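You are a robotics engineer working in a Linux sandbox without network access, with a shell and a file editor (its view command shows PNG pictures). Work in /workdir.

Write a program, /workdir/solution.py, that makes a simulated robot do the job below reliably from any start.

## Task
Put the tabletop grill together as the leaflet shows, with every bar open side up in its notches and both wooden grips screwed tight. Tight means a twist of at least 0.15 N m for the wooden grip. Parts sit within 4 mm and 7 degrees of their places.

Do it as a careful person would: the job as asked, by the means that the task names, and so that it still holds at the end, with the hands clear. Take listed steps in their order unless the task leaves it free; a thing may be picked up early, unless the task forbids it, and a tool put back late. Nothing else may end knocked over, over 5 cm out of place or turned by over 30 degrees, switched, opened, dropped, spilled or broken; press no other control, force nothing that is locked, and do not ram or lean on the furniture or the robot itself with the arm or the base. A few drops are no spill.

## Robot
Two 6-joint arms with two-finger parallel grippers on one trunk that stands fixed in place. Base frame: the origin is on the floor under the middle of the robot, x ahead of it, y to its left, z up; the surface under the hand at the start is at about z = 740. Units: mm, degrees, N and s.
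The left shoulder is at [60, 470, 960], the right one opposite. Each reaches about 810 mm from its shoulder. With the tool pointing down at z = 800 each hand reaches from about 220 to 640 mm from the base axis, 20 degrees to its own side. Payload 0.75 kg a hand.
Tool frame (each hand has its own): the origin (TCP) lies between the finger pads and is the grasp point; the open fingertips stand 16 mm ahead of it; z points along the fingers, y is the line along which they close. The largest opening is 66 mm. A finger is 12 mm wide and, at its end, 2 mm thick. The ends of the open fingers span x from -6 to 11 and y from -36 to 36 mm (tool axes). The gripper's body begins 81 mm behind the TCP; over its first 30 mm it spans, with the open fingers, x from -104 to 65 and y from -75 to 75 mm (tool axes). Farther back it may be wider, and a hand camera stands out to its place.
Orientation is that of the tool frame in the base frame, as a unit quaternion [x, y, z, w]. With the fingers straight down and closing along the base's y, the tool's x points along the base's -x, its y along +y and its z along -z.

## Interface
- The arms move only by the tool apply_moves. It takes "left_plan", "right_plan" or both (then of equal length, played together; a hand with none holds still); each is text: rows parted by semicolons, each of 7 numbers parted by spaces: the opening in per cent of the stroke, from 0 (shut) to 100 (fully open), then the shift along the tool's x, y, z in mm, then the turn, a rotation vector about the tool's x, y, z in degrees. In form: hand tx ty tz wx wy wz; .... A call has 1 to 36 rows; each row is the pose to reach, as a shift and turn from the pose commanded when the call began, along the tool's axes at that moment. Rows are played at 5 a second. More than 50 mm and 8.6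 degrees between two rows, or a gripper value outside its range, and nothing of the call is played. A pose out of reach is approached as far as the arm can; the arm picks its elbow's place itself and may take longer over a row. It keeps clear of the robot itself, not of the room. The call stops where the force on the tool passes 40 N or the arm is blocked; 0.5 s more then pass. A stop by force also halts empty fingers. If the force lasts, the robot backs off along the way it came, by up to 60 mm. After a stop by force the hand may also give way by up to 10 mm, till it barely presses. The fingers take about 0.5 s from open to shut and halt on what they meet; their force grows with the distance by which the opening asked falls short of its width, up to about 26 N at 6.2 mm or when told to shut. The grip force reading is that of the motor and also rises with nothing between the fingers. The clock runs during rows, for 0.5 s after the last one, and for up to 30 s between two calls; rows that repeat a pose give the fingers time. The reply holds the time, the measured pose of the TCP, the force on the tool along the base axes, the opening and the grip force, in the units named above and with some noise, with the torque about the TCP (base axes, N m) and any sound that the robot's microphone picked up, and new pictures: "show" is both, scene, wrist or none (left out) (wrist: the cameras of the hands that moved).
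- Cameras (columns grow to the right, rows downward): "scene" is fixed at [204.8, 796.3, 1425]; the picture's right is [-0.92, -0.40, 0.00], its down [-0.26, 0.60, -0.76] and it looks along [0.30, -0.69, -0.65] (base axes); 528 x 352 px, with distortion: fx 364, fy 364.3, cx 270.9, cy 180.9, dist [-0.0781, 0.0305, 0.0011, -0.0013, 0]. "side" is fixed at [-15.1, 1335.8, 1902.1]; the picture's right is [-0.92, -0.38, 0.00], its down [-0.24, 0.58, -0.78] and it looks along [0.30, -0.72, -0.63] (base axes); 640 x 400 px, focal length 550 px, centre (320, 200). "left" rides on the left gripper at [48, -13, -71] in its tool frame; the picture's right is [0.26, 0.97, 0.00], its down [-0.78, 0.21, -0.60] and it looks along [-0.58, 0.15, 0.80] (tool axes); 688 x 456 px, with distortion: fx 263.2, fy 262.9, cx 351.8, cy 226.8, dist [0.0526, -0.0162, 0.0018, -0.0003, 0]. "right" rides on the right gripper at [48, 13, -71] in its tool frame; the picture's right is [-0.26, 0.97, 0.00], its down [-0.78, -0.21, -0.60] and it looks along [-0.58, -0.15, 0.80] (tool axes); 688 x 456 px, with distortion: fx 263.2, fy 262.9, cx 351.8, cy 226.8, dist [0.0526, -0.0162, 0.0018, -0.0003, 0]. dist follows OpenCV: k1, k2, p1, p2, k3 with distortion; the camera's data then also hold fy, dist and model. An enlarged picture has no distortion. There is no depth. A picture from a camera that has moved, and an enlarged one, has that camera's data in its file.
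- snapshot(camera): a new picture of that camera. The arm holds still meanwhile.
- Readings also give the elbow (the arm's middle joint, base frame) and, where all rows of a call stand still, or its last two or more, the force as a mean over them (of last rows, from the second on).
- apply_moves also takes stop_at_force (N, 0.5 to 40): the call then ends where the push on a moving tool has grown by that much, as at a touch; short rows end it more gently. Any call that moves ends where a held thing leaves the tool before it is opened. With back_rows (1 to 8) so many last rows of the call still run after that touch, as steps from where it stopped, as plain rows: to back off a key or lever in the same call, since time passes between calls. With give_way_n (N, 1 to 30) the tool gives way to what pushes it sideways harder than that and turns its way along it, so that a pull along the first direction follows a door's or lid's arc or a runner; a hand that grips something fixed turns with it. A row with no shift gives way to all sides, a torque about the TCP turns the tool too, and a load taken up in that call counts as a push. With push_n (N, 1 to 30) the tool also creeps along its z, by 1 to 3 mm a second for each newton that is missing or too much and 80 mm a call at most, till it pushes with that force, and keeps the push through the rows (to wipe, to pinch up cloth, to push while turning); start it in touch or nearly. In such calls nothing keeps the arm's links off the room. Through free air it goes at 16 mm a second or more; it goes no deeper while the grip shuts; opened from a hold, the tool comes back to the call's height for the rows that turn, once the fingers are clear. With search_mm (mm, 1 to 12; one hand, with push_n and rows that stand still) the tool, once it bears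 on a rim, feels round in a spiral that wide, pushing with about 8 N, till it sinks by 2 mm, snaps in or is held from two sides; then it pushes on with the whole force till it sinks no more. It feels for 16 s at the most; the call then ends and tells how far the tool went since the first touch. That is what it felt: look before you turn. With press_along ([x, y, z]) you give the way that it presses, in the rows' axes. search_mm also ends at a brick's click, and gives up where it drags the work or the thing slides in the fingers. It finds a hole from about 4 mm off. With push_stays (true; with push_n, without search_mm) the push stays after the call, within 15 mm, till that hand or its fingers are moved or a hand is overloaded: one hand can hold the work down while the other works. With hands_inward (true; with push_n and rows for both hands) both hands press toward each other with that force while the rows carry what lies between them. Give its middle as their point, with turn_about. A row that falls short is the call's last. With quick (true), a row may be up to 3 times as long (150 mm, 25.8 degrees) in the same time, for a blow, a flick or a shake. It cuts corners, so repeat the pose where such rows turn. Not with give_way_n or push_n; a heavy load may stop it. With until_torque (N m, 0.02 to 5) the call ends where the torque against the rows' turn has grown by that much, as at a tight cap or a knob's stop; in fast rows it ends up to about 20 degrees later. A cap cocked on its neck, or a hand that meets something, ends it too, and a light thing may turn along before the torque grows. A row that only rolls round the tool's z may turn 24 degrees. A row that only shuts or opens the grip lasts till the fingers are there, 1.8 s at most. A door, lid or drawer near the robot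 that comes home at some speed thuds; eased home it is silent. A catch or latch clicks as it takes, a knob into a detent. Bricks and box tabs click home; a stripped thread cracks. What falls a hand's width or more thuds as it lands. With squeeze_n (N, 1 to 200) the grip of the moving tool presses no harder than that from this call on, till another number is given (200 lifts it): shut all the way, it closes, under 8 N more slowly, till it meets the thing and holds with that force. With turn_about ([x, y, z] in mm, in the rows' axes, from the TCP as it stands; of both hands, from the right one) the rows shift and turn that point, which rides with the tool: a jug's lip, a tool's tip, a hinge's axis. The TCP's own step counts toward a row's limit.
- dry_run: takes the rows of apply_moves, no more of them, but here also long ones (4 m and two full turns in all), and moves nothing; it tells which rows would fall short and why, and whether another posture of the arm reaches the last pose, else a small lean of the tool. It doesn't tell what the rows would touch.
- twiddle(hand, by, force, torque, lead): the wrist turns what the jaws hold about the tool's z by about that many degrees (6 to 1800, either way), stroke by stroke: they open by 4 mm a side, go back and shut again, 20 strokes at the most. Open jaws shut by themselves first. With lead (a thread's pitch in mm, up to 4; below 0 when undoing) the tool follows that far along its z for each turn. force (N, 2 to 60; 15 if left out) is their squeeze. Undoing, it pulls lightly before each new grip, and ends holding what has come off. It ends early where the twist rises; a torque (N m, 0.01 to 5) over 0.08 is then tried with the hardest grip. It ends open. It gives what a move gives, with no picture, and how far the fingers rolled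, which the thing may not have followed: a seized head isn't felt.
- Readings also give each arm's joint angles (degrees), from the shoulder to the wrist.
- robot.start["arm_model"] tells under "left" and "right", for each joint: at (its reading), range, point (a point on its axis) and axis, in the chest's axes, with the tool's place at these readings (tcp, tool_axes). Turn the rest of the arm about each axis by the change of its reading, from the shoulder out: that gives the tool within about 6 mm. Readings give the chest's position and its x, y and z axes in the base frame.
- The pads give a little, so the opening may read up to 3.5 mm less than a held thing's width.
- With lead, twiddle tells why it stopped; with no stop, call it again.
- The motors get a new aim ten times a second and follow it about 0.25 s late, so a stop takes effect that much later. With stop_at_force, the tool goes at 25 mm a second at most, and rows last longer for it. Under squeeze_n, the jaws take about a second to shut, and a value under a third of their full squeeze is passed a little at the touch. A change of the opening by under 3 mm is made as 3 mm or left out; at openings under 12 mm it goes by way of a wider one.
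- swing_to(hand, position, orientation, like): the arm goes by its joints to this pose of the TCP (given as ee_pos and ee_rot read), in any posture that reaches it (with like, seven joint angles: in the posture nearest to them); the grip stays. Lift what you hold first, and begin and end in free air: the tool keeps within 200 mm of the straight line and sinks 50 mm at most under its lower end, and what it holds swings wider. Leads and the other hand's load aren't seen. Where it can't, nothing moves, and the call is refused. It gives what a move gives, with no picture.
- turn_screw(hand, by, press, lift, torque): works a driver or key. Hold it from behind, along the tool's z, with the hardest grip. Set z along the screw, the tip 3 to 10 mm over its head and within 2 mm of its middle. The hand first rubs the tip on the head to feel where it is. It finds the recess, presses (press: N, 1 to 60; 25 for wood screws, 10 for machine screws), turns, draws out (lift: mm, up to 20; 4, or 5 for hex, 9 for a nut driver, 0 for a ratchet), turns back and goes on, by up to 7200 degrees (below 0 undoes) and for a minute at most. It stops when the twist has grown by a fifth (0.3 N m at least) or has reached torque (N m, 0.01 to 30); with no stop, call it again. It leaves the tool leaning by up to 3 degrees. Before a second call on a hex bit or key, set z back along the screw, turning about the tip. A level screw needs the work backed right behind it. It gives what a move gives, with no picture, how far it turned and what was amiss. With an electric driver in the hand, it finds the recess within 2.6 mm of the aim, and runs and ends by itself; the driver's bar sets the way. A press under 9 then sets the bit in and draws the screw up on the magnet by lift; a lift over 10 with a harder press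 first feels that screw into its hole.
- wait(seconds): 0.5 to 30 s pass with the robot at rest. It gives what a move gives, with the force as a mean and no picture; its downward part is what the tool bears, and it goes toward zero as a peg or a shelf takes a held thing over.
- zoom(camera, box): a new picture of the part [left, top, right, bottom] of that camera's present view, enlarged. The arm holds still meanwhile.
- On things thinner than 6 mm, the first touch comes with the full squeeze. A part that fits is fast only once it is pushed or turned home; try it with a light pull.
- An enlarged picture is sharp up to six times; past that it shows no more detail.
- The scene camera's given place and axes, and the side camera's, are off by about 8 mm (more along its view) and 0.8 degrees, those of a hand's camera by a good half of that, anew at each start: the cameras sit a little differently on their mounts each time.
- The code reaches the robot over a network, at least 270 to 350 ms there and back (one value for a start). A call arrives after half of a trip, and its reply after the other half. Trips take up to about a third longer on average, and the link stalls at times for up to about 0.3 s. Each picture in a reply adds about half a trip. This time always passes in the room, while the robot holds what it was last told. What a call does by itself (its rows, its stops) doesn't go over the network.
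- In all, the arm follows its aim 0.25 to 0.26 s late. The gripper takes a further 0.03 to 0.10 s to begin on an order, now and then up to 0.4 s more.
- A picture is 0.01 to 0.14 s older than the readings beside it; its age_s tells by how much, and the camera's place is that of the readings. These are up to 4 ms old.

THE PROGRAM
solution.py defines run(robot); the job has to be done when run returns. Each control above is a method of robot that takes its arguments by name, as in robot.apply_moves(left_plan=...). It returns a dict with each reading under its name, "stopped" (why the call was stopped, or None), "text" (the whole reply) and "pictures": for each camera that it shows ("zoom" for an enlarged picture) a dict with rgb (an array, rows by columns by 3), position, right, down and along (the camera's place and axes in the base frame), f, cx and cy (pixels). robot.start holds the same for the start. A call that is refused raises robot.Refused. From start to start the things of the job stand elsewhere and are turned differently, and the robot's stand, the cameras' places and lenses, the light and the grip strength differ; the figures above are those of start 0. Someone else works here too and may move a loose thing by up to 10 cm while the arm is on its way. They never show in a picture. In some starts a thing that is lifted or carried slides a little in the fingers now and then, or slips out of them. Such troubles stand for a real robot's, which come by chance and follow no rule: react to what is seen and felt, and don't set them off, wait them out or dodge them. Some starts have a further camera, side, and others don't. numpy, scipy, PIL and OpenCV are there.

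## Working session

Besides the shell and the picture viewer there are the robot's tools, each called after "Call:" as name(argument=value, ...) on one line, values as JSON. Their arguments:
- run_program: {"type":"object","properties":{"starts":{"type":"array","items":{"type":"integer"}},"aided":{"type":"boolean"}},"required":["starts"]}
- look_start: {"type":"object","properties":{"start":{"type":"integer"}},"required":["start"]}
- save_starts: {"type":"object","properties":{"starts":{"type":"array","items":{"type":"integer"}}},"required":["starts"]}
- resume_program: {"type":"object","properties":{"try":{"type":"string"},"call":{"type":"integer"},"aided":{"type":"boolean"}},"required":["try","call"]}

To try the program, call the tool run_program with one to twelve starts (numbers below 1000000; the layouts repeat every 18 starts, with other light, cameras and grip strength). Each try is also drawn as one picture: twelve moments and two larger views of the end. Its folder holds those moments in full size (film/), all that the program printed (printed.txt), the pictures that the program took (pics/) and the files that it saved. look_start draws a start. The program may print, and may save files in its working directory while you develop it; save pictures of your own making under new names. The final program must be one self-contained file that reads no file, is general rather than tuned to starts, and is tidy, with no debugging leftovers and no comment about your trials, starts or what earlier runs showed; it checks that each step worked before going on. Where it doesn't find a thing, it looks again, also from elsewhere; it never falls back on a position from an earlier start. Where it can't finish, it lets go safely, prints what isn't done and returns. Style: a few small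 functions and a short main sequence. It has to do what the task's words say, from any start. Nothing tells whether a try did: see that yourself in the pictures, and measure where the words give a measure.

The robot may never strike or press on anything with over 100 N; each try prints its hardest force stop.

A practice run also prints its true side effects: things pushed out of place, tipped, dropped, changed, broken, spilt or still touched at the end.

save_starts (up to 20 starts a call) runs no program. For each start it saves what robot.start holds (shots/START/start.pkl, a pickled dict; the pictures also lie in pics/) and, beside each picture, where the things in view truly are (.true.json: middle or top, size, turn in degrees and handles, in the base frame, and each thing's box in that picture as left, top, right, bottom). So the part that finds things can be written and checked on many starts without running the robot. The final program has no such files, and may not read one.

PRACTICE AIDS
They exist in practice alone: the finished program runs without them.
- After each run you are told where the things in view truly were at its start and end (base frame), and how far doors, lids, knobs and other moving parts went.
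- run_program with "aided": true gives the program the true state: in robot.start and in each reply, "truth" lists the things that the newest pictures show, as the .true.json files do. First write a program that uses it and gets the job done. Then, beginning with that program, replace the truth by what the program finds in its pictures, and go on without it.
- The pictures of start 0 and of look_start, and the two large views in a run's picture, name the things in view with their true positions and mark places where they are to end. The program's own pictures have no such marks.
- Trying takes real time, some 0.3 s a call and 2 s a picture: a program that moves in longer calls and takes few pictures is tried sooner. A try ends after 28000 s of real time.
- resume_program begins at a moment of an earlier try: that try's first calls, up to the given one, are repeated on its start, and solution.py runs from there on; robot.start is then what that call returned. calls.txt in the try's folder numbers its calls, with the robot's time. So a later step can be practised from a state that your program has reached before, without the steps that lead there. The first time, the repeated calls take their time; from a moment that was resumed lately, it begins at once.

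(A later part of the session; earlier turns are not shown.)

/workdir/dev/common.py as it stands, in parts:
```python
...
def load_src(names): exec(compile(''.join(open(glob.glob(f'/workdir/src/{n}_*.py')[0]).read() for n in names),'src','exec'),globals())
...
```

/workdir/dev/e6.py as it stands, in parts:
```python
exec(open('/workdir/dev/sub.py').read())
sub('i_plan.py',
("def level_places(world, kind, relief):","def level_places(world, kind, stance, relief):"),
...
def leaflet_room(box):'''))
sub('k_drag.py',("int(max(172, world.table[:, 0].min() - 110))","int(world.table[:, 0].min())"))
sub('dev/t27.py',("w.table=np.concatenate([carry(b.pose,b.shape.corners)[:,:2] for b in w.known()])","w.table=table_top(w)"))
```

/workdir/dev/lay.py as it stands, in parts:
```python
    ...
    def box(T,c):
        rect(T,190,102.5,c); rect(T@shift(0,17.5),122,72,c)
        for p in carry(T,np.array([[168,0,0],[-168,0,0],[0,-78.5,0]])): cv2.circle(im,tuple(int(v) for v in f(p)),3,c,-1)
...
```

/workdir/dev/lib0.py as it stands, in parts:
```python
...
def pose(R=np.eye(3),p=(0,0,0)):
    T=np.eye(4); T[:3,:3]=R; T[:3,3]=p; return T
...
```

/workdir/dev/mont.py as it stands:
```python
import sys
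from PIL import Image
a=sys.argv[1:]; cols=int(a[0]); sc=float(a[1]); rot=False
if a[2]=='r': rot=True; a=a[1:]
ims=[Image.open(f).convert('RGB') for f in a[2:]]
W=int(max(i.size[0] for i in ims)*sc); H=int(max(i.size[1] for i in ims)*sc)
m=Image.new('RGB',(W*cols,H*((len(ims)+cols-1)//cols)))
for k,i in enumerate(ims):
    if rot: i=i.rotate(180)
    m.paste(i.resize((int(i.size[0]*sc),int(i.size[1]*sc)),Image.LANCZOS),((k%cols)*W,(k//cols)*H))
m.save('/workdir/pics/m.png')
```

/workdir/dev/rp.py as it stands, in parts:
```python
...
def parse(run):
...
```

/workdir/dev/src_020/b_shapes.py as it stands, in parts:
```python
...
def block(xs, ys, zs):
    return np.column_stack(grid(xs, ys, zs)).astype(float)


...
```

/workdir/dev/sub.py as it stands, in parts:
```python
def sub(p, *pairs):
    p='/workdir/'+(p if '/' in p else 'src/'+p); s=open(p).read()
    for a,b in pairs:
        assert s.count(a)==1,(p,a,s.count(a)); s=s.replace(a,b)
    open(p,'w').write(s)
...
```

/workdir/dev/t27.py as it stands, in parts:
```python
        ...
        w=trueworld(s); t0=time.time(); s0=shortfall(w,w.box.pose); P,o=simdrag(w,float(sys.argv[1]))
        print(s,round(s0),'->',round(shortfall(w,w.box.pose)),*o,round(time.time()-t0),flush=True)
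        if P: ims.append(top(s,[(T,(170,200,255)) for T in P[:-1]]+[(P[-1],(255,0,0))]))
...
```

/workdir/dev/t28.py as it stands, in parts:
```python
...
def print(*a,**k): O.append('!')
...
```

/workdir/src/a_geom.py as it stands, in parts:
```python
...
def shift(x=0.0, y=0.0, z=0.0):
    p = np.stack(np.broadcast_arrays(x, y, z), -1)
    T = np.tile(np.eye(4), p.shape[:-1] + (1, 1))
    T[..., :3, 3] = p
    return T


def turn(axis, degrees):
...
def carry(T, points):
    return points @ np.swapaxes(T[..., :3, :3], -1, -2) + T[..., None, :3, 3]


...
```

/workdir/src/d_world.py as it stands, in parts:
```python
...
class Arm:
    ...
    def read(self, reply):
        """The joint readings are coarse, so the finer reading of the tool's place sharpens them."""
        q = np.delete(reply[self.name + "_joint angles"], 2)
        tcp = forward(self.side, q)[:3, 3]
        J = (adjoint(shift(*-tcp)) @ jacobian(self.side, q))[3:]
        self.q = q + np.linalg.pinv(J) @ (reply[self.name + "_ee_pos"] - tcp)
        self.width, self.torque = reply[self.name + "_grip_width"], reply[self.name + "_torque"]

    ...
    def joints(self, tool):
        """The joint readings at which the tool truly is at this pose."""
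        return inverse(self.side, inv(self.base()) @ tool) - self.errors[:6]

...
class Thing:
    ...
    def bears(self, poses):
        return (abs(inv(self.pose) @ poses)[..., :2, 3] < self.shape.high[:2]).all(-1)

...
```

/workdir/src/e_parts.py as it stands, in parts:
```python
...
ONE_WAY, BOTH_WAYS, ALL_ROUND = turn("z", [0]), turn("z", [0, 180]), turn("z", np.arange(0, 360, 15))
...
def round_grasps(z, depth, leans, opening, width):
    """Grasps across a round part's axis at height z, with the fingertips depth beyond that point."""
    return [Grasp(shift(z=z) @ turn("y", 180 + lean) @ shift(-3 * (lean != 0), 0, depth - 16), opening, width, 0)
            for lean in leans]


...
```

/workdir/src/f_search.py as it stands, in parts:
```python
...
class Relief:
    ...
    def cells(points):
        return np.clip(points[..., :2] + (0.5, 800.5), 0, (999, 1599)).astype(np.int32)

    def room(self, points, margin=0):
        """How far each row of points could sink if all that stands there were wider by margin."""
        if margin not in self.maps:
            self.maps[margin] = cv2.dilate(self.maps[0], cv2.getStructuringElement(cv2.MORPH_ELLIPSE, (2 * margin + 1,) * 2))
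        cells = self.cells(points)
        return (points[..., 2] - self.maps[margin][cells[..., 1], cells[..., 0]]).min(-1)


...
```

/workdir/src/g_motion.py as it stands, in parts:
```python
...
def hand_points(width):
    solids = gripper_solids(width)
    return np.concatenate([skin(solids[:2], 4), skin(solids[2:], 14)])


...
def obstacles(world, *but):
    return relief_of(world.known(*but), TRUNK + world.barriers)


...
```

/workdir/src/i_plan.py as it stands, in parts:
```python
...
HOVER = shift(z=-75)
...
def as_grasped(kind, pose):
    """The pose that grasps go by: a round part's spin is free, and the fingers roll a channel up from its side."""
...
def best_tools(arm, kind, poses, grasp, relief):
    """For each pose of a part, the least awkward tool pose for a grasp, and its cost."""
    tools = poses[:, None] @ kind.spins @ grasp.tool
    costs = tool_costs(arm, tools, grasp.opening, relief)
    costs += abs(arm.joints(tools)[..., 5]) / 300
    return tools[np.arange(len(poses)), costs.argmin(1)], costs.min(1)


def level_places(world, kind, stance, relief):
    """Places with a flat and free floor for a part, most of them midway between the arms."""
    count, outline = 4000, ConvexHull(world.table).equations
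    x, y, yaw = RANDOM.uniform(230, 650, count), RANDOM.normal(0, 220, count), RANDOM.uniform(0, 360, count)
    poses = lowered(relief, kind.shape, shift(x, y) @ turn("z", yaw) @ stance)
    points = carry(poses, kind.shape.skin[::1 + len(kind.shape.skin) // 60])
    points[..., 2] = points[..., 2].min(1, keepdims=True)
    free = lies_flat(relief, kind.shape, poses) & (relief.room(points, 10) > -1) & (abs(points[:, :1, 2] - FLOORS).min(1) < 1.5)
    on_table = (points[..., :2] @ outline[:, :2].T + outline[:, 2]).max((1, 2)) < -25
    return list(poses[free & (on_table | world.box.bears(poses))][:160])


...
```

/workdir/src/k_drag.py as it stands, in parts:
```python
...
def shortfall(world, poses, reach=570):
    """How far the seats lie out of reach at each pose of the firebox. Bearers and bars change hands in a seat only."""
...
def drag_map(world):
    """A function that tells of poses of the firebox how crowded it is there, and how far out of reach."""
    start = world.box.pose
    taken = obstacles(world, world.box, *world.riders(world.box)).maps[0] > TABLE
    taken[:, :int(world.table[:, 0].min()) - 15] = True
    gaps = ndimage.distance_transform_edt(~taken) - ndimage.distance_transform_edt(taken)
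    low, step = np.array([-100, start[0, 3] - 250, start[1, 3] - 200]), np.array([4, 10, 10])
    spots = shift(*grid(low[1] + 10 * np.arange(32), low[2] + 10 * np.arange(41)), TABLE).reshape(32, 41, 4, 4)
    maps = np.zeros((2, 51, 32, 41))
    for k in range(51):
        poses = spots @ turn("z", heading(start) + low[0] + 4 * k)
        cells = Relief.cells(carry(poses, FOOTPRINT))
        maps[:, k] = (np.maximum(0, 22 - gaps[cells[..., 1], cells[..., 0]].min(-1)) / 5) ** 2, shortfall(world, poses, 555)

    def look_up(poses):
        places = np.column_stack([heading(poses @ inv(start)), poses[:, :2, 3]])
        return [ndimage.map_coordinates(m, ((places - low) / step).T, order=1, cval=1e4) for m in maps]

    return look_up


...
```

```bash
cat /tmp/bash_jobs.1000/a5a71624ca3e/rc; cat /tmp/a0.txt /tmp/a1.txt; ps aux | grep t28 | head
```

```text
0
0 drags 2 short 234 | ! ! ! ! ! ! ! ! ! ! | 11r* |pan 21r |cup 2l |gutter 13r* 1l |bearer 23r* 6l 8r |bar 7l 5l 4l 4l 2l 3l 2l |grip ! ! ! ! ['wooden grip', 'wooden grip'] 145
1 drags 0 short 0 | 10r* | |pan 1r |cup 1r |gutter 1r |bearer 2r 2r |bar 15l* 2r 17l* 3r 16l* 3r 14l 6l 6l 3l |grip 1l 1r [] 71
2 drags 1 short 0 | 10r* 15r* | |pan 3r |cup 1r |gutter 1r |bearer 8r 3r |bar 11l 9l 4l 3l 3l 3l 2l |grip 1l 1r [] 42
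3 drags 4 short 0 | 22r* 12l* 16r* | |pan 7r |cup 3r |gutter 3r |bearer 17r 7r |bar 5l 7l 4l 2l 3l 5l 2l |grip 1l 1r [] 38
4 drags 3 short 0 | 10r* 15r* | |pan 6r |cup 1r |gutter 1r |bearer 14r* 3l 2r |bar 13l* 2r 14l* 3r 7l 3l 2l 3l 2l |grip 1l 1r [] 63
5 drags 1 short 0 | 16r* | 14r* |pan 5r |cup 2l |gutter 3r |bearer 9r 5r |bar 2l 2l 3l 3l 2l 5l 2l |grip 2l 1r [] 51
6 drags 4 short 0 | 10r* | |pan 1r |cup 1r |gutter 1r |bearer 15r* 4l 2r |bar 12l* 1r 13l* 2r 13l* 2r 13l* 2r 4l 3l 2l |grip 1l 1r [] 77
7 drags 3 short 0 | 11r* 15r* | 11r* |pan 5r |cup 1l |gutter 12r* 1l |bearer 10r 5r |bar 2l 3l 3l 5l 2l 5l 2l |grip 1l 1r [] 61
8 drags 1 short 0 | 10r* 15r* | |pan 7r |cup 4r |gutter 3r |bearer 12r 6r |bar 5l 4l 3l 2l 3l 5l 2l |grip 1l 1r [] 51
9 drags 0 short 0 | 10r* | |pan 1r |cup 1r |gutter 1r |bearer 5r 2r |bar 15l* 2r 16l* 3r 11l 5l 4l 2l 17l |grip 1l 1r [] 53
10 drags 2 short 0 | 23r* 12l* 28r* ! 14r* | |pan 7r |cup 3r |gutter 3r |bearer 13r 5r |bar 9l 5l 3l 3l 2l 5l 2l |grip 1l 1r [] 43
11 drags 0 short 0 | 10r* | |pan 2r |cup 1r |gutter 1r |bearer 6r 2r |bar 9l 7l 4l 4l 2l 3l 2l |grip 1l 1r [] 46
12 drags 4 short 0 | 11r* | 11r* |pan 5r |cup 2l |gutter 12r* 1l |bearer 9r 5r |bar 2l 3l 3l 3l 3l 3l 2l |grip 1l 1r [] 55
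13 drags 0 short 0 | 10r* 25r* 14r* | |pan 1r |cup 1r |gutter 1r |bearer 2r 2r |bar 14l* 2r 15l* 3r 16l* 3r 16l 7l 8l 2l |grip 1l 1r [] 79
14 drags 4 short 23 | 15r* | 22r* |pan 1r |cup 13l |gutter 13r* 3l |bearer 3r 2r |bar 12l* 1r 13l* 2r 12l* 2r 13l* 2r 13l* 2r 13l* 2r 3l |grip 1l 1r [] 66
15 drags 1 short 0 | 10r* 25r* 14r* | |pan 1r |cup 1r |gutter 2r |bearer 5r 2r |bar 14l* 3r 15l* 3r 11l 7l 4l 5l 2l |grip 1l 1r [] 71
16 drags 0 short 0 | 10r* 14r* | |pan 3r |cup 1r |gutter 2r |bearer 9r 3r |bar 15l 10l 5l 5l 3l 3l 2l |grip 1l 1r [] 62
17 drags 2 short 0 | 20r* 10l* 14r* | 17r* |pan 6r |cup 4l |gutter 3r |bearer 10r 7r |bar 2l 3l 3l 3l 3l 3l 2l |grip 1l 1r [] 60
agent    25335  0.0  0.0   4320  2640 ?        S    13:33   0:00 grep t28
```

View /workdir/pics/pa.png

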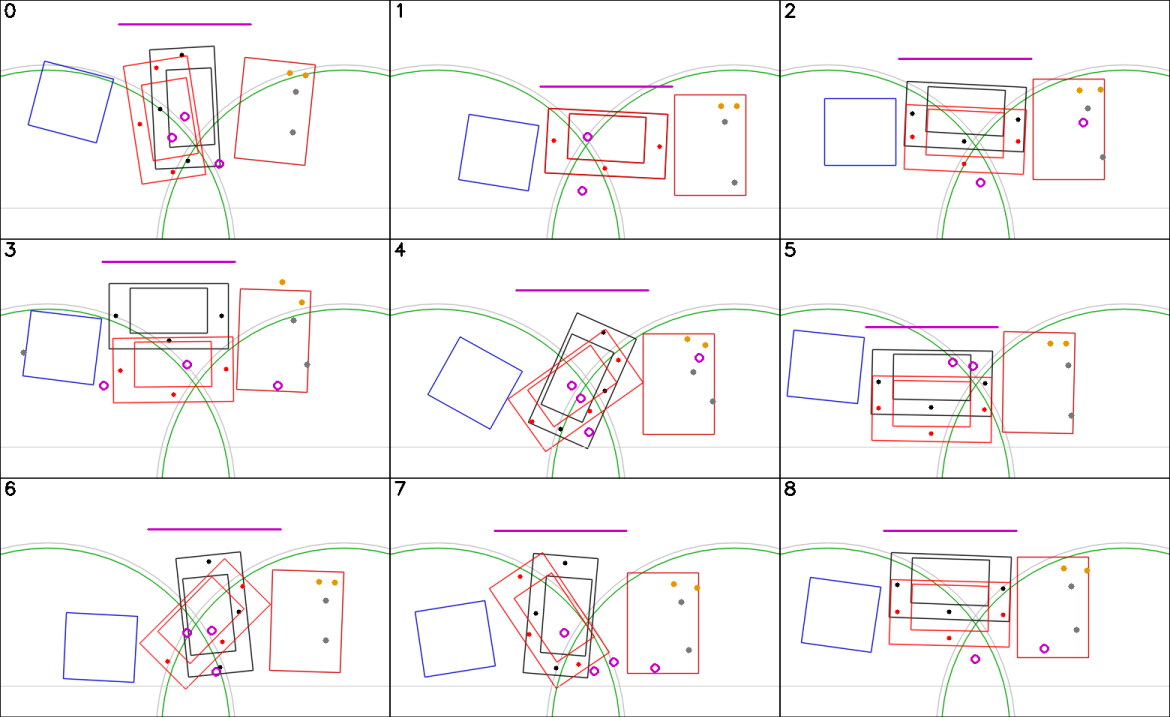

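```bash
cd /workdir/dev; cat lay.py | head -50; grep -E "DRAG" ../runs/018_start36/log.txt; grep -E "FOUND (firebox|board|rack)" ../runs/018_start36/log.txt; tail -30 ../runs/018_start36/log.txt | cut -c1-150
```

```text
exec(open('t12.py').read().split("if __name__")[0])
def top(s, extra=(), sc=.42):
    W,H=int(1240*sc),int(760*sc); im=np.full((H,W,3),255,np.uint8)
    f=lambda p:np.stack([(620-p[...,1])*sc,(860-p[...,0])*sc],-1).round().astype(np.int32)
    M=marks(s)
    for side in(1,-1):
        for r,c in((580,(0,160,0)),(597,(190,190,190))): cv2.circle(im,tuple(int(v) for v in f(shoulder(side))),int(r*sc),c,1,cv2.LINE_AA)
    def rect(T,x,y,c): cv2.polylines(im,[f(carry(T,np.array([[-x,-y,0],[x,-y,0],[x,y,0],[-x,y,0.]])))],True,c,1,cv2.LINE_AA)
    def box(T,c):
        rect(T,190,102.5,c); rect(T@shift(0,17.5),122,72,c)
        for p in carry(T,np.array([[168,0,0],[-168,0,0],[0,-78.5,0]])): cv2.circle(im,tuple(int(v) for v in f(p)),3,c,-1)
    box(M[0][1],(0,0,0)); rect(M[1][1],160,112.5,(200,0,0)); rect(M[2][1],105,112.5,(0,0,200))
    for T,c in extra: box(T,c)
    for t in truths(s):
        if t['name'] in('wooden grip','grease cup','coal pan') or t['name']=='grill bar' and t['centre'][2]!=761: cv2.circle(im,tuple(int(v) for v in f(np.array(t['centre']))),4,(230,150,0) if t['name']=='wooden grip' else (120,120,120),-1)
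    x=carry(M[0][1],FIREBOX.corners)[:,0].max()+70; y=M[0][1][1,3]; cv2.line(im,tuple(int(v) for v in f(np.array([x,y-210]))),tuple(int(v) for v in f(np.array([x,y+210]))),(200,0,200),2)
    cv2.line(im,tuple(int(v) for v in f(np.array([200,620]))),tuple(int(v) for v in f(np.array([200,-620]))),(200,200,200),1)
    cv2.putText(im,str(s),(5,22),0,.8,(0,0,0),2); cv2.rectangle(im,(0,0),(W-1,H-1),(0,0,0)); return im
if __name__=='__main__': montage([top(s) for s in(0,3,4,6,7,8,10,12,14,17,2,15)],3)
[  29    82] DRAG [  0. -53.] [518.73  29.97] -176.9 to [466.69  90.29] -168.9
[  49   120] DRAGGED [472.63  89.74] -170.4 short 217.77741469882437
[  49   120] DRAG [120.5  47.5] [472.63  89.74] -170.4 to [477.99  57.24] -157.6
[  72   156] DRAGGED [480.58  61.53] -160.1 short 255.14304090954033
[  72   156] DRAG [  0. -53.] [480.58  61.53] -160.1 to [438.38  64.03] -153.3
[  88   182] DRAGGED [435.32  65.89] -150.7 short 94.82412407788388
[  88   182] DRAG [120.5  47.5] [435.32  65.89] -150.7 to [451.82  71.56] -146.5
[ 109   218] DRAGGED [452.7   71.18] -147.2 short 108.87461834815304
[ 109   218] DRAG [-120.5  -12.5] [452.7   71.18] -147.2 to [415.14  76.12] -135.1
[ 130   256] DRAGGED [412.74  69.62] -137.4 short 0.0
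[  29    82] FOUND firebox0 c=[518.7  30.  787.5] yaw=-176.9 tilt=0.0
[  29    82] FOUND board1 c=[ 504.7 -254.8  749.7] yaw=-6.2 tilt=0.0
[  29    82] FOUND rack2 c=[538.6 391.6 751. ] yaw=164.2 tilt=0.0
[ 564  1095] TROUBLE no grease gutter can be brought to its place
[ 564  1095] route gutter5 inf left [  0. -40.   0.  40. -10.  -6.] goal
[ 564  1095] TROUBLE no grease gutter can be brought to its place
[ 564  1095] route gutter5 inf left [  0. -40.   0.  40. -10.  -6.] goal
[ 564  1095] TROUBLE no grease gutter can be brought to its place
[ 564  1095] TROUBLE a grease gutter could not be fitted
[ 565  1111]   text apply_moves ['hardest press of base, trunk or arm so far: 40 N', 'stops so far: 1, the hardest at 40 N']
[ 565  1111]     move left 11 err [-0.01 -2.91 -1.27] 0.52 dq [ 0.37  0.28 -0.03  0.28  0.09  0.5 ] F [1.3, -1.4, -6.8] w 65.5
[ 566  1115]   text apply_moves ['hardest press of base, trunk or arm so far: 40 N', 'stops so far: 1, the hardest at 40 N']
[ 566  1115]     move right 15 err [-2.29 -0.62  0.02] 0.35 dq [-0.19 -0.37  0.29  0.21  0.17  0.1 ] F [10.2, 2.1, 6.6] w 66.1
[ 566  1115] END firebox0 c=[413.8  68.3 787.6] yaw=-137.0 tilt=0.1
[ 566  1115] END board1 c=[ 504.2 -255.5  749.7] yaw=-6.1 tilt=0.0
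[ 566  1115] END rack2 c=[539.1 392.3 751. ] yaw=164.1 tilt=0.0
[ 566  1115] END pan3 c=[427.4  55.9 808.6] yaw=-137.1 tilt=0.7 seat0 [ 0.64  0.04 -0.1  -1.55  1.11 -0.21]
[ 566  1115] END cup4 c=[361.8 125.7 775.3] yaw=-46.6 tilt=1.0 seat0 [ 0.39 -0.82  0.47  1.36  1.22 -0.64]
[ 566  1115] END gutter5 c=[ 506.  -242.5  756.6] yaw=-6.1 tilt=90.9
[ 566  1115] END bearer6 c=[ 514.5 -162.2  766.5] yaw=-6.1 tilt=0.3
[ 566  1115] END bearer7 c=[ 510.5 -199.8  766.3] yaw=-6.1 tilt=0.2
[ 566  1115] END bar8 c=[514.4 306.1 762.2] yaw=164.1 tilt=0.5
[ 566  1115] END bar9 c=[522.7 334.8 762. ] yaw=164.1 tilt=2.1
[ 566  1115] END bar10 c=[531.3 363.5 762. ] yaw=164.2 tilt=1.5
[ 566  1115] END bar11 c=[555.6 450.4 761.9] yaw=164.1 tilt=0.5
[ 566  1115] END bar12 c=[547.5 421.4 761.9] yaw=164.1 tilt=0.5
[ 566  1115] END bar13 c=[539.  392.7 762. ] yaw=164.1 tilt=0.5
[ 566  1115] END bar14 c=[563.9 479.5 761.9] yaw=164.1 tilt=0.4
[ 566  1115] END grip15 c=[ 631.  -368.   760.9] yaw=-119.0 tilt=90.1
[ 566  1115] END grip16 c=[246.2  28.1 770.2] yaw=-101.7 tilt=93.7
[ 566  1115] left trim [ 0.12  0.13  0.11  0.21  0.11 -0.1 ] [ 0.07  0.28 -0.15 -0.13 -0.01 -0.08]
[ 566  1115] right trim [-0.01 -0.08 -0.11  0.05  0.12  0.11] [-0.05  0.02  0.25 -0.07 -0.04  0.04]
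[ 566  1115] cpu 215.626913301
```

```bash
cd /workdir; ls runs/018_start36/ | tr '\n' ' '; ls runs/018_start36/film; python3 dev/mont.py 2 1 runs/018_start36/v0130.jpg runs/018_start36/film/$(ls runs/018_start36/film | tail -1)  $(ls runs/018_start36/v0[23]*.jpg | sed -n '8p;20p')
```

```text
calls.txt drags.pkl film film.png log.txt moves.pkl pics printed.txt solution.py v0026.jpg v0029.jpg v0033.jpg v0049.jpg v0052.jpg v0072.jpg v0075.jpg v0088.jpg v0092.jpg v0109.jpg v0112.jpg v0130.jpg v0133.jpg v0147.jpg v0150.jpg v0162.jpg v0164.jpg v0168.jpg v0171.jpg v0174.jpg v0177.jpg v0180.jpg v0183.jpg v0198.jpg v0201.jpg v0214.jpg v0216.jpg v0219.jpg v0223.jpg v0226.jpg v0229.jpg v0232.jpg v0235.jpg v0239.jpg v0242.jpg v0246.jpg v0249.jpg v0252.jpg v0255.jpg v0258.jpg v0261.jpg v0264.jpg v0267.jpg v0271.jpg v0274.jpg v0277.jpg v0281.jpg v0288.jpg v0291.jpg v0294.jpg v0297.jpg v0300.jpg v0303.jpg v0306.jpg v0309.jpg v0312.jpg v0315.jpg v0318.jpg v0322.jpg v0325.jpg v0328.jpg v0331.jpg v0334.jpg v0337.jpg v0340.jpg v0343.jpg v0346.jpg v0349.jpg v0352.jpg v0355.jpg v0358.jpg v0361.jpg v0364.jpg v0367.jpg v0370.jpg v0373.jpg v0376.jpg v0379.jpg v0382.jpg v0387.jpg v0405.jpg v0419.jpg v0422.jpg v0443.jpg v0445.jpg v0450.jpg v0458.jpg v0461.jpg v0473.jpg v0475.jpg v0479.jpg v0489.jpg v0492.jpg v0510.jpg v0512.jpg v0515.jpg v0529.jpg v0532.jpg v0545.jpg v0548.jpg v0562.jpg v0564.jpg 00_0s.png
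01_34s.png
02_91s.png
03_133s.png
04_193s.png
05_270s.png
06_344s.png
07_481s.png
08_664s.png
09_870s.png
10_975s.png
11_1115s.png
```

View /workdir/pics/m.png

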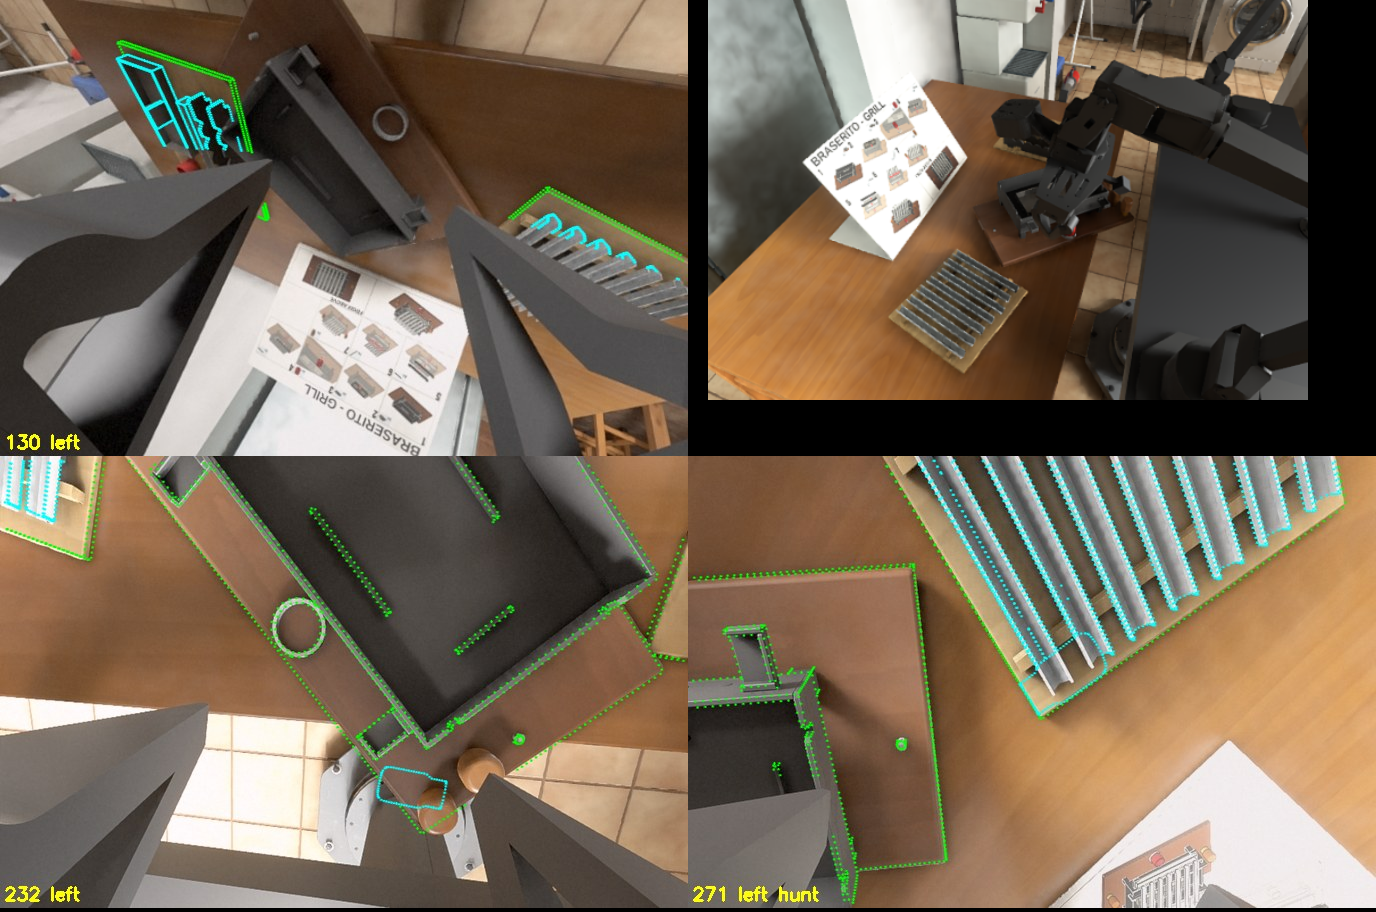

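```bash
cd /workdir; cat > /tmp/p6.py <<'E'
exec(open('/workdir/dev/sub.py').read())
sub('k_drag.py',
('''    """A function that tells of poses of the firebox how crowded it is there, and how far out of reach."""
    start = world.box.pose
''','''    """A function that tells of poses of the firebox how crowded it is there, and how far out of reach.
    At need one corner may jut out over the table's edge, but never two."""
    start, edge = world.box.pose, world.table[:, 0].min()
'''),
("    taken[:, :int(world.table[:, 0].min()) - 15] = True\n",""),
("""        maps[:, k] = (np.maximum(0, 22 - gaps[cells[..., 1], cells[..., 0]].min(-1)) / 5) ** 2, shortfall(world, poses, 555)
""","""        juts = np.maximum(0, edge + 8 - np.sort(carry(poses, block((-190, 190), (-102.5, 102.5), [0]))[..., 0]))
        crowding = (np.maximum(0, 22 - gaps[cells[..., 1], cells[..., 0]].min(-1)) / 5) ** 2
        maps[:, k] = crowding + juts[..., 0] / 8 + (juts[..., 1] / 3) ** 2, shortfall(world, poses, 555)
"""))
sub('i_plan.py',("poses[free & (on_table | world.box.bears(poses))]","poses[free & on_table]"))
E
python3 /tmp/p6.py; cd dev; export OMP_NUM_THREADS=1 OPENBLAS_NUM_THREADS=1; sed -i 's/print(s,round(s0),/print(s,"jut",round(w.table[:,0].min()-carry(w.box.pose,FOOTPRINT)[:,0].min()),round(s0),/' t27.py; timeout 550 python3 t27.py 130 0 4 6 7 12 14 3 10 > /tmp/a0.txt 2>&1 & timeout 550 python3 t36.py 3 10 > /tmp/a1.txt 2>&1;  wait; cat /tmp/a0.txt /tmp/a1.txt
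```

```text
0 jut 105 475 -> 0 543:72/10 595:36/8 564:84/23 6
4 jut 4 165 -> 0 450:60/0 578:36/5 593:48/23 5
6 jut 1 231 -> 0 459:84/0 580:60/0 478:84/6 576:36/14 8
7 jut 3 196 -> 0 561:84/0 418:72/0 505:48/14 6
12 jut 8 271 -> 0 524:84/0 567:84/0 509:36/0 469:36/14 8
14 jut 45 312 -> 19 405:84/0 492:72/4 485:48/14 stuck 7
3 jut 24 590 -> 0 591:36/9 603:72/7 571:48/2 586:48/4 8
10 jut 39 310 -> 0 588:84/0 584:48/7 4
3 [ 748.5 -280.8  754. ] [-1.   0.2  0. ]
begin [[inf inf inf inf inf inf inf inf inf inf inf inf inf inf inf inf]
 [inf inf inf inf inf 3.9 inf inf inf inf inf inf inf inf inf inf]]
up out 113 [[1, 24, 25, 24, 33, 5, 22, 0, 0, 0, 0, 0, 0, 0, 0, 0], [9, 22, 21, 40, 38, 17, 25, 0, 0, 0, 0, 0, 0, 0, 0, 0]]
up in 47 [[28, 34, 34, 34, 34, 34, 35, 0, 0, 0, 0, 0, 0, 0, 0, 0], [12, 26, 25, 35, 35, 34, 36, 0, 0, 0, 0, 0, 0, 0, 0, 0]]
ly out 143 [[0, 0, 0, 0, 0, 1, 1, 4, 2, 6, 3, 4, 7, 0, 2, 14], [0, 0, 0, 0, 0, 1, 1, 5, 5, 5, 6, 9, 7, 1, 4, 9]]
ly in 17 [[0, 0, 0, 0, 1, 0, 1, 5, 4, 12, 12, 10, 10, 0, 2, 13], [0, 0, 0, 0, 0, 0, 1, 1, 1, 0, 0, 3, 3, 1, 1, 3]]
10 [ 691.7 -365.7  762. ] [-0.7  0.7  0. ]
begin [[inf inf inf inf inf inf inf inf inf inf inf inf inf inf inf inf]
 [inf inf inf inf inf inf inf inf inf 3.4 3.1 inf inf inf inf 4.5]]
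up out 136 [[22, 54, 52, 55, 60, 32, 49, 0, 0, 0, 0, 0, 0, 0, 0, 0], [0, 21, 19, 40, 38, 9, 22, 0, 0, 0, 0, 0, 0, 0, 0, 0]]
up in 24 [[7, 10, 10, 10, 10, 10, 10, 0, 0, 0, 0, 0, 0, 0, 0, 0], [14, 19, 19, 20, 19, 20, 20, 0, 0, 0, 0, 0, 0, 0, 0, 0]]
ly out 144 [[0, 0, 0, 7, 0, 10, 10, 12, 13, 12, 13, 14, 13, 2, 6, 24], [0, 0, 0, 0, 0, 0, 0, 3, 2, 0, 0, 1, 1, 0, 0, 4]]
ly in 16 [[0, 0, 0, 1, 1, 1, 1, 5, 5, 7, 8, 5, 5, 1, 1, 9], [0, 0, 0, 3, 3, 3, 4, 5, 4, 0, 0, 3, 3, 2, 0, 6]]
```

```bash
cd /workdir/dev; cat > t45.py <<'E'
exec(open('common.py').read()); load_src('abcdefghi'); exec(open('rp.py').read())
np.set_printoptions(precision=1,suppress=True,linewidth=200)
for run,n in(('020_start39',195),('018_start21',30)):
    calls,view,state=parse(run); w=state(n)
    for t in w.things[3:]: 
        if t.pose is not None: print(t.kind.name,t.pose[:3,3],end='; ')
    print()
    t=w.things[16]; a=w.arms[1]; yaw=86.6 if n==195 else 79
    P=shift(727.1,-276.3,754.1)@turn('z',yaw+90-(0 if n==195 else 0))@turn('y',90)@shift(z=-25); t.pose=P; print(P[:3,2:].T)
    relief=obstacles(w,t)
    for z in(36,42):
      for lean in(33,-33,40,-40,45,-45,50,-50,55,-55,60,-60,65,-65):
        g=round_grasps(z,7,[lean],38,27.6)[0]; tools=as_grasped(t.kind,P)@ALL_ROUND@g.tool; k=tools[:,2,2].argmin(); T=tools[k]
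        print(z,lean,a.joints(T),a.joints(T@HOVER)[2].round(),'room',relief.room(carry(T,hand_points(38)),1).round(1),relief.room(carry(T@HOVER,hand_points(66)),3).round(1),best_tools(a,t.kind,as_grasped(t.kind,P)[None],g,relief)[1])
    break
E
python3 t45.py; grep -E "route grip" ../runs/020_start39/log.txt | head -12
```

```text
coal pan [ 465.2 -355.3  748.9]; grease cup [ 607.2 -311.9  748.4]; grease gutter [ 541.4 -235.5  748.4]; bearer [ 544.  -155.5  748.2]; bearer [ 542.8 -193.5  748.3]; bar [510.9 363.4 755.3]; bar [513.9 392.4 752.5]; bar [507.2 333.6 754.6]; bar [520.3 450.4 756.3]; bar [517.1 422.8 753.1]; bar [523.7 480.2 753.9]; 
[[  -1.     0.1    0. ]
 [ 752.1 -277.8  754.1]]
36 33 [ 23.4  61.2  66.4 -95.1  24.1 112.3] 88.0 room -37.7 10.8 [inf]
36 -33 [ 23.6  61.3  67.3 -97.4  24.3 -65.1] 88.0 room -28.9 -1.6 [inf]
36 40 [ 22.7  61.1  61.9 -64.9  23.8  82.2] 82.0 room -24.5 22.8 [inf]
36 -40 [ 22.8  61.   63.1 -67.6  23.5 -94.8] 83.0 room -11.0 23.2 [inf]
36 45 [ 22.1  61.8  57.4 -45.8  27.4  63.1] 78.0 room -15.2 32.3 [inf]
36 -45 [  22.3   61.5   59.   -47.9   26.6 -114.5] 79.0 room 2.0 32.6 [6.1]
36 50 [ 21.5  63.3  51.7 -32.1  33.5  49.3] 72.0 room -6.0 43.8 [inf]
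36 -50 [  21.7   62.7   53.8  -33.5   32.3 -128.9] 73.0 room 6.2 43.3 [5.9]
36 55 [ 20.9  65.8  44.2 -22.7  41.4  39.9] 64.0 room 3.1 54.9 [5.8]
36 -55 [  21.1   64.8   46.9  -23.7   39.9 -138.7] 66.0 room 6.1 55.1 [3.8]
36 60 [ 20.3  70.2  33.3 -16.3  51.6  33.4] 55.0 room 5.0 62.0 [inf]
36 -60 [  20.5   68.4   37.5  -17.    49.3 -145.5] 58.0 room 6.0 63.0 [inf]
36 65 [ 19.7  72.2  27.5 -12.4  59.5  29.8] 43.0 room 5.2 65.2 [inf]
36 -65 [  19.9   72.5   27.5  -12.5   59.3 -149.9] 47.0 room 6.1 66.1 [inf]
42 33 [ 23.7  60.2  68.6 -97.7  24.4 115.3] 89.0 room -37.6 8.9 [inf]
42 -33 [ 23.9  60.4  69.3 -99.9  24.7 -62.2] 90.0 room -28.9 -1.6 [inf]
42 40 [ 22.9  60.   64.2 -67.9  23.5  85.5] 84.0 room -24.5 20.2 [inf]
42 -40 [ 23.1  59.9  65.4 -70.6  23.3 -91.5] 85.0 room -11.0 20.9 [inf]
42 45 [ 22.4  60.6  60.  -48.1  26.7  65.7] 79.0 room -15.2 29.2 [inf]
42 -45 [  22.6   60.3   61.5  -50.3   25.9 -111.8] 81.0 room 2.0 29.6 [6.]
42 50 [ 21.8  61.9  54.6 -33.6  32.3  51.2] 74.0 room -6.0 39.3 [inf]
42 -50 [  22.    61.4   56.5  -35.1   31.3 -127. ] 75.0 room 4.1 39.9 [5.8]
42 55 [ 21.2  64.1  47.6 -23.8  39.9  41.4] 67.0 room 2.5 51.2 [4.1]
42 -55 [  21.4   63.3   50.1  -24.8   38.5 -137.3] 69.0 room 4.9 50.6 [3.8]
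42 60 [ 20.5  67.8  38.2 -17.   49.3  34.6] 58.0 room 3.3 62.0 [10.9]
42 -60 [  20.7   66.4   41.7  -17.7   47.3 -144.4] 60.0 room 5.7 62.9 [7.4]
42 65 [ 19.9  72.3  27.5 -12.5  59.5  30.1] 47.0 room 4.0 65.2 [inf]
42 -65 [  20.1   72.    28.6  -12.6   58.8 -149.5] 50.0 room 6.1 66.1 [inf]
[ 129   322] route grip15 21.2 right [  0. -25.   0.  -2.   0. -29.] relay [417.  29. 790.] 1.0
[ 129   322] route grip16 inf left [  0.  -0.   0.   4.   0. -37.] goal
[ 159   410] route grip15 10.2 left [  0.  -0.   0.   4.   0. -37.] relay [496. 275. 740.] 1.0
[ 159   410] route grip16 inf left [  0.  -0.   0.   4.   0. -37.] goal
[ 195   504] route grip15 0.5 left [  0.  -0.   0.   4.   0. -37.] goal
[ 195   504] route grip16 inf left [  0.  -0.   0.   4.   0. -37.] goal
[ 195   504] route grip16 inf left [  0.  -0.   0.   4.   0. -37.] relay [410.  67. 790.] 1.0
[ 195   504] route grip16 inf left [  0.  -0.   0.   4.   0. -37.] relay [425.  47. 790.] 1.0
[ 195   504] route grip16 inf left [  0.  -0.   0.   4.   0. -37.] relay [412.  60. 790.] 1.0
[ 195   504] route grip16 inf left [  0.  -0.   0.   4.   0. -37.] relay [399. 138. 790.] 1.0
[ 195   504] route grip16 inf left [  0.  -0.   0.   4.   0. -37.] relay [415.  56. 790.] 1.0
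[ 195   504] route grip16 inf left [  0.  -0.   0.   4.   0. -37.] relay [424.  32. 790.] 1.0
```

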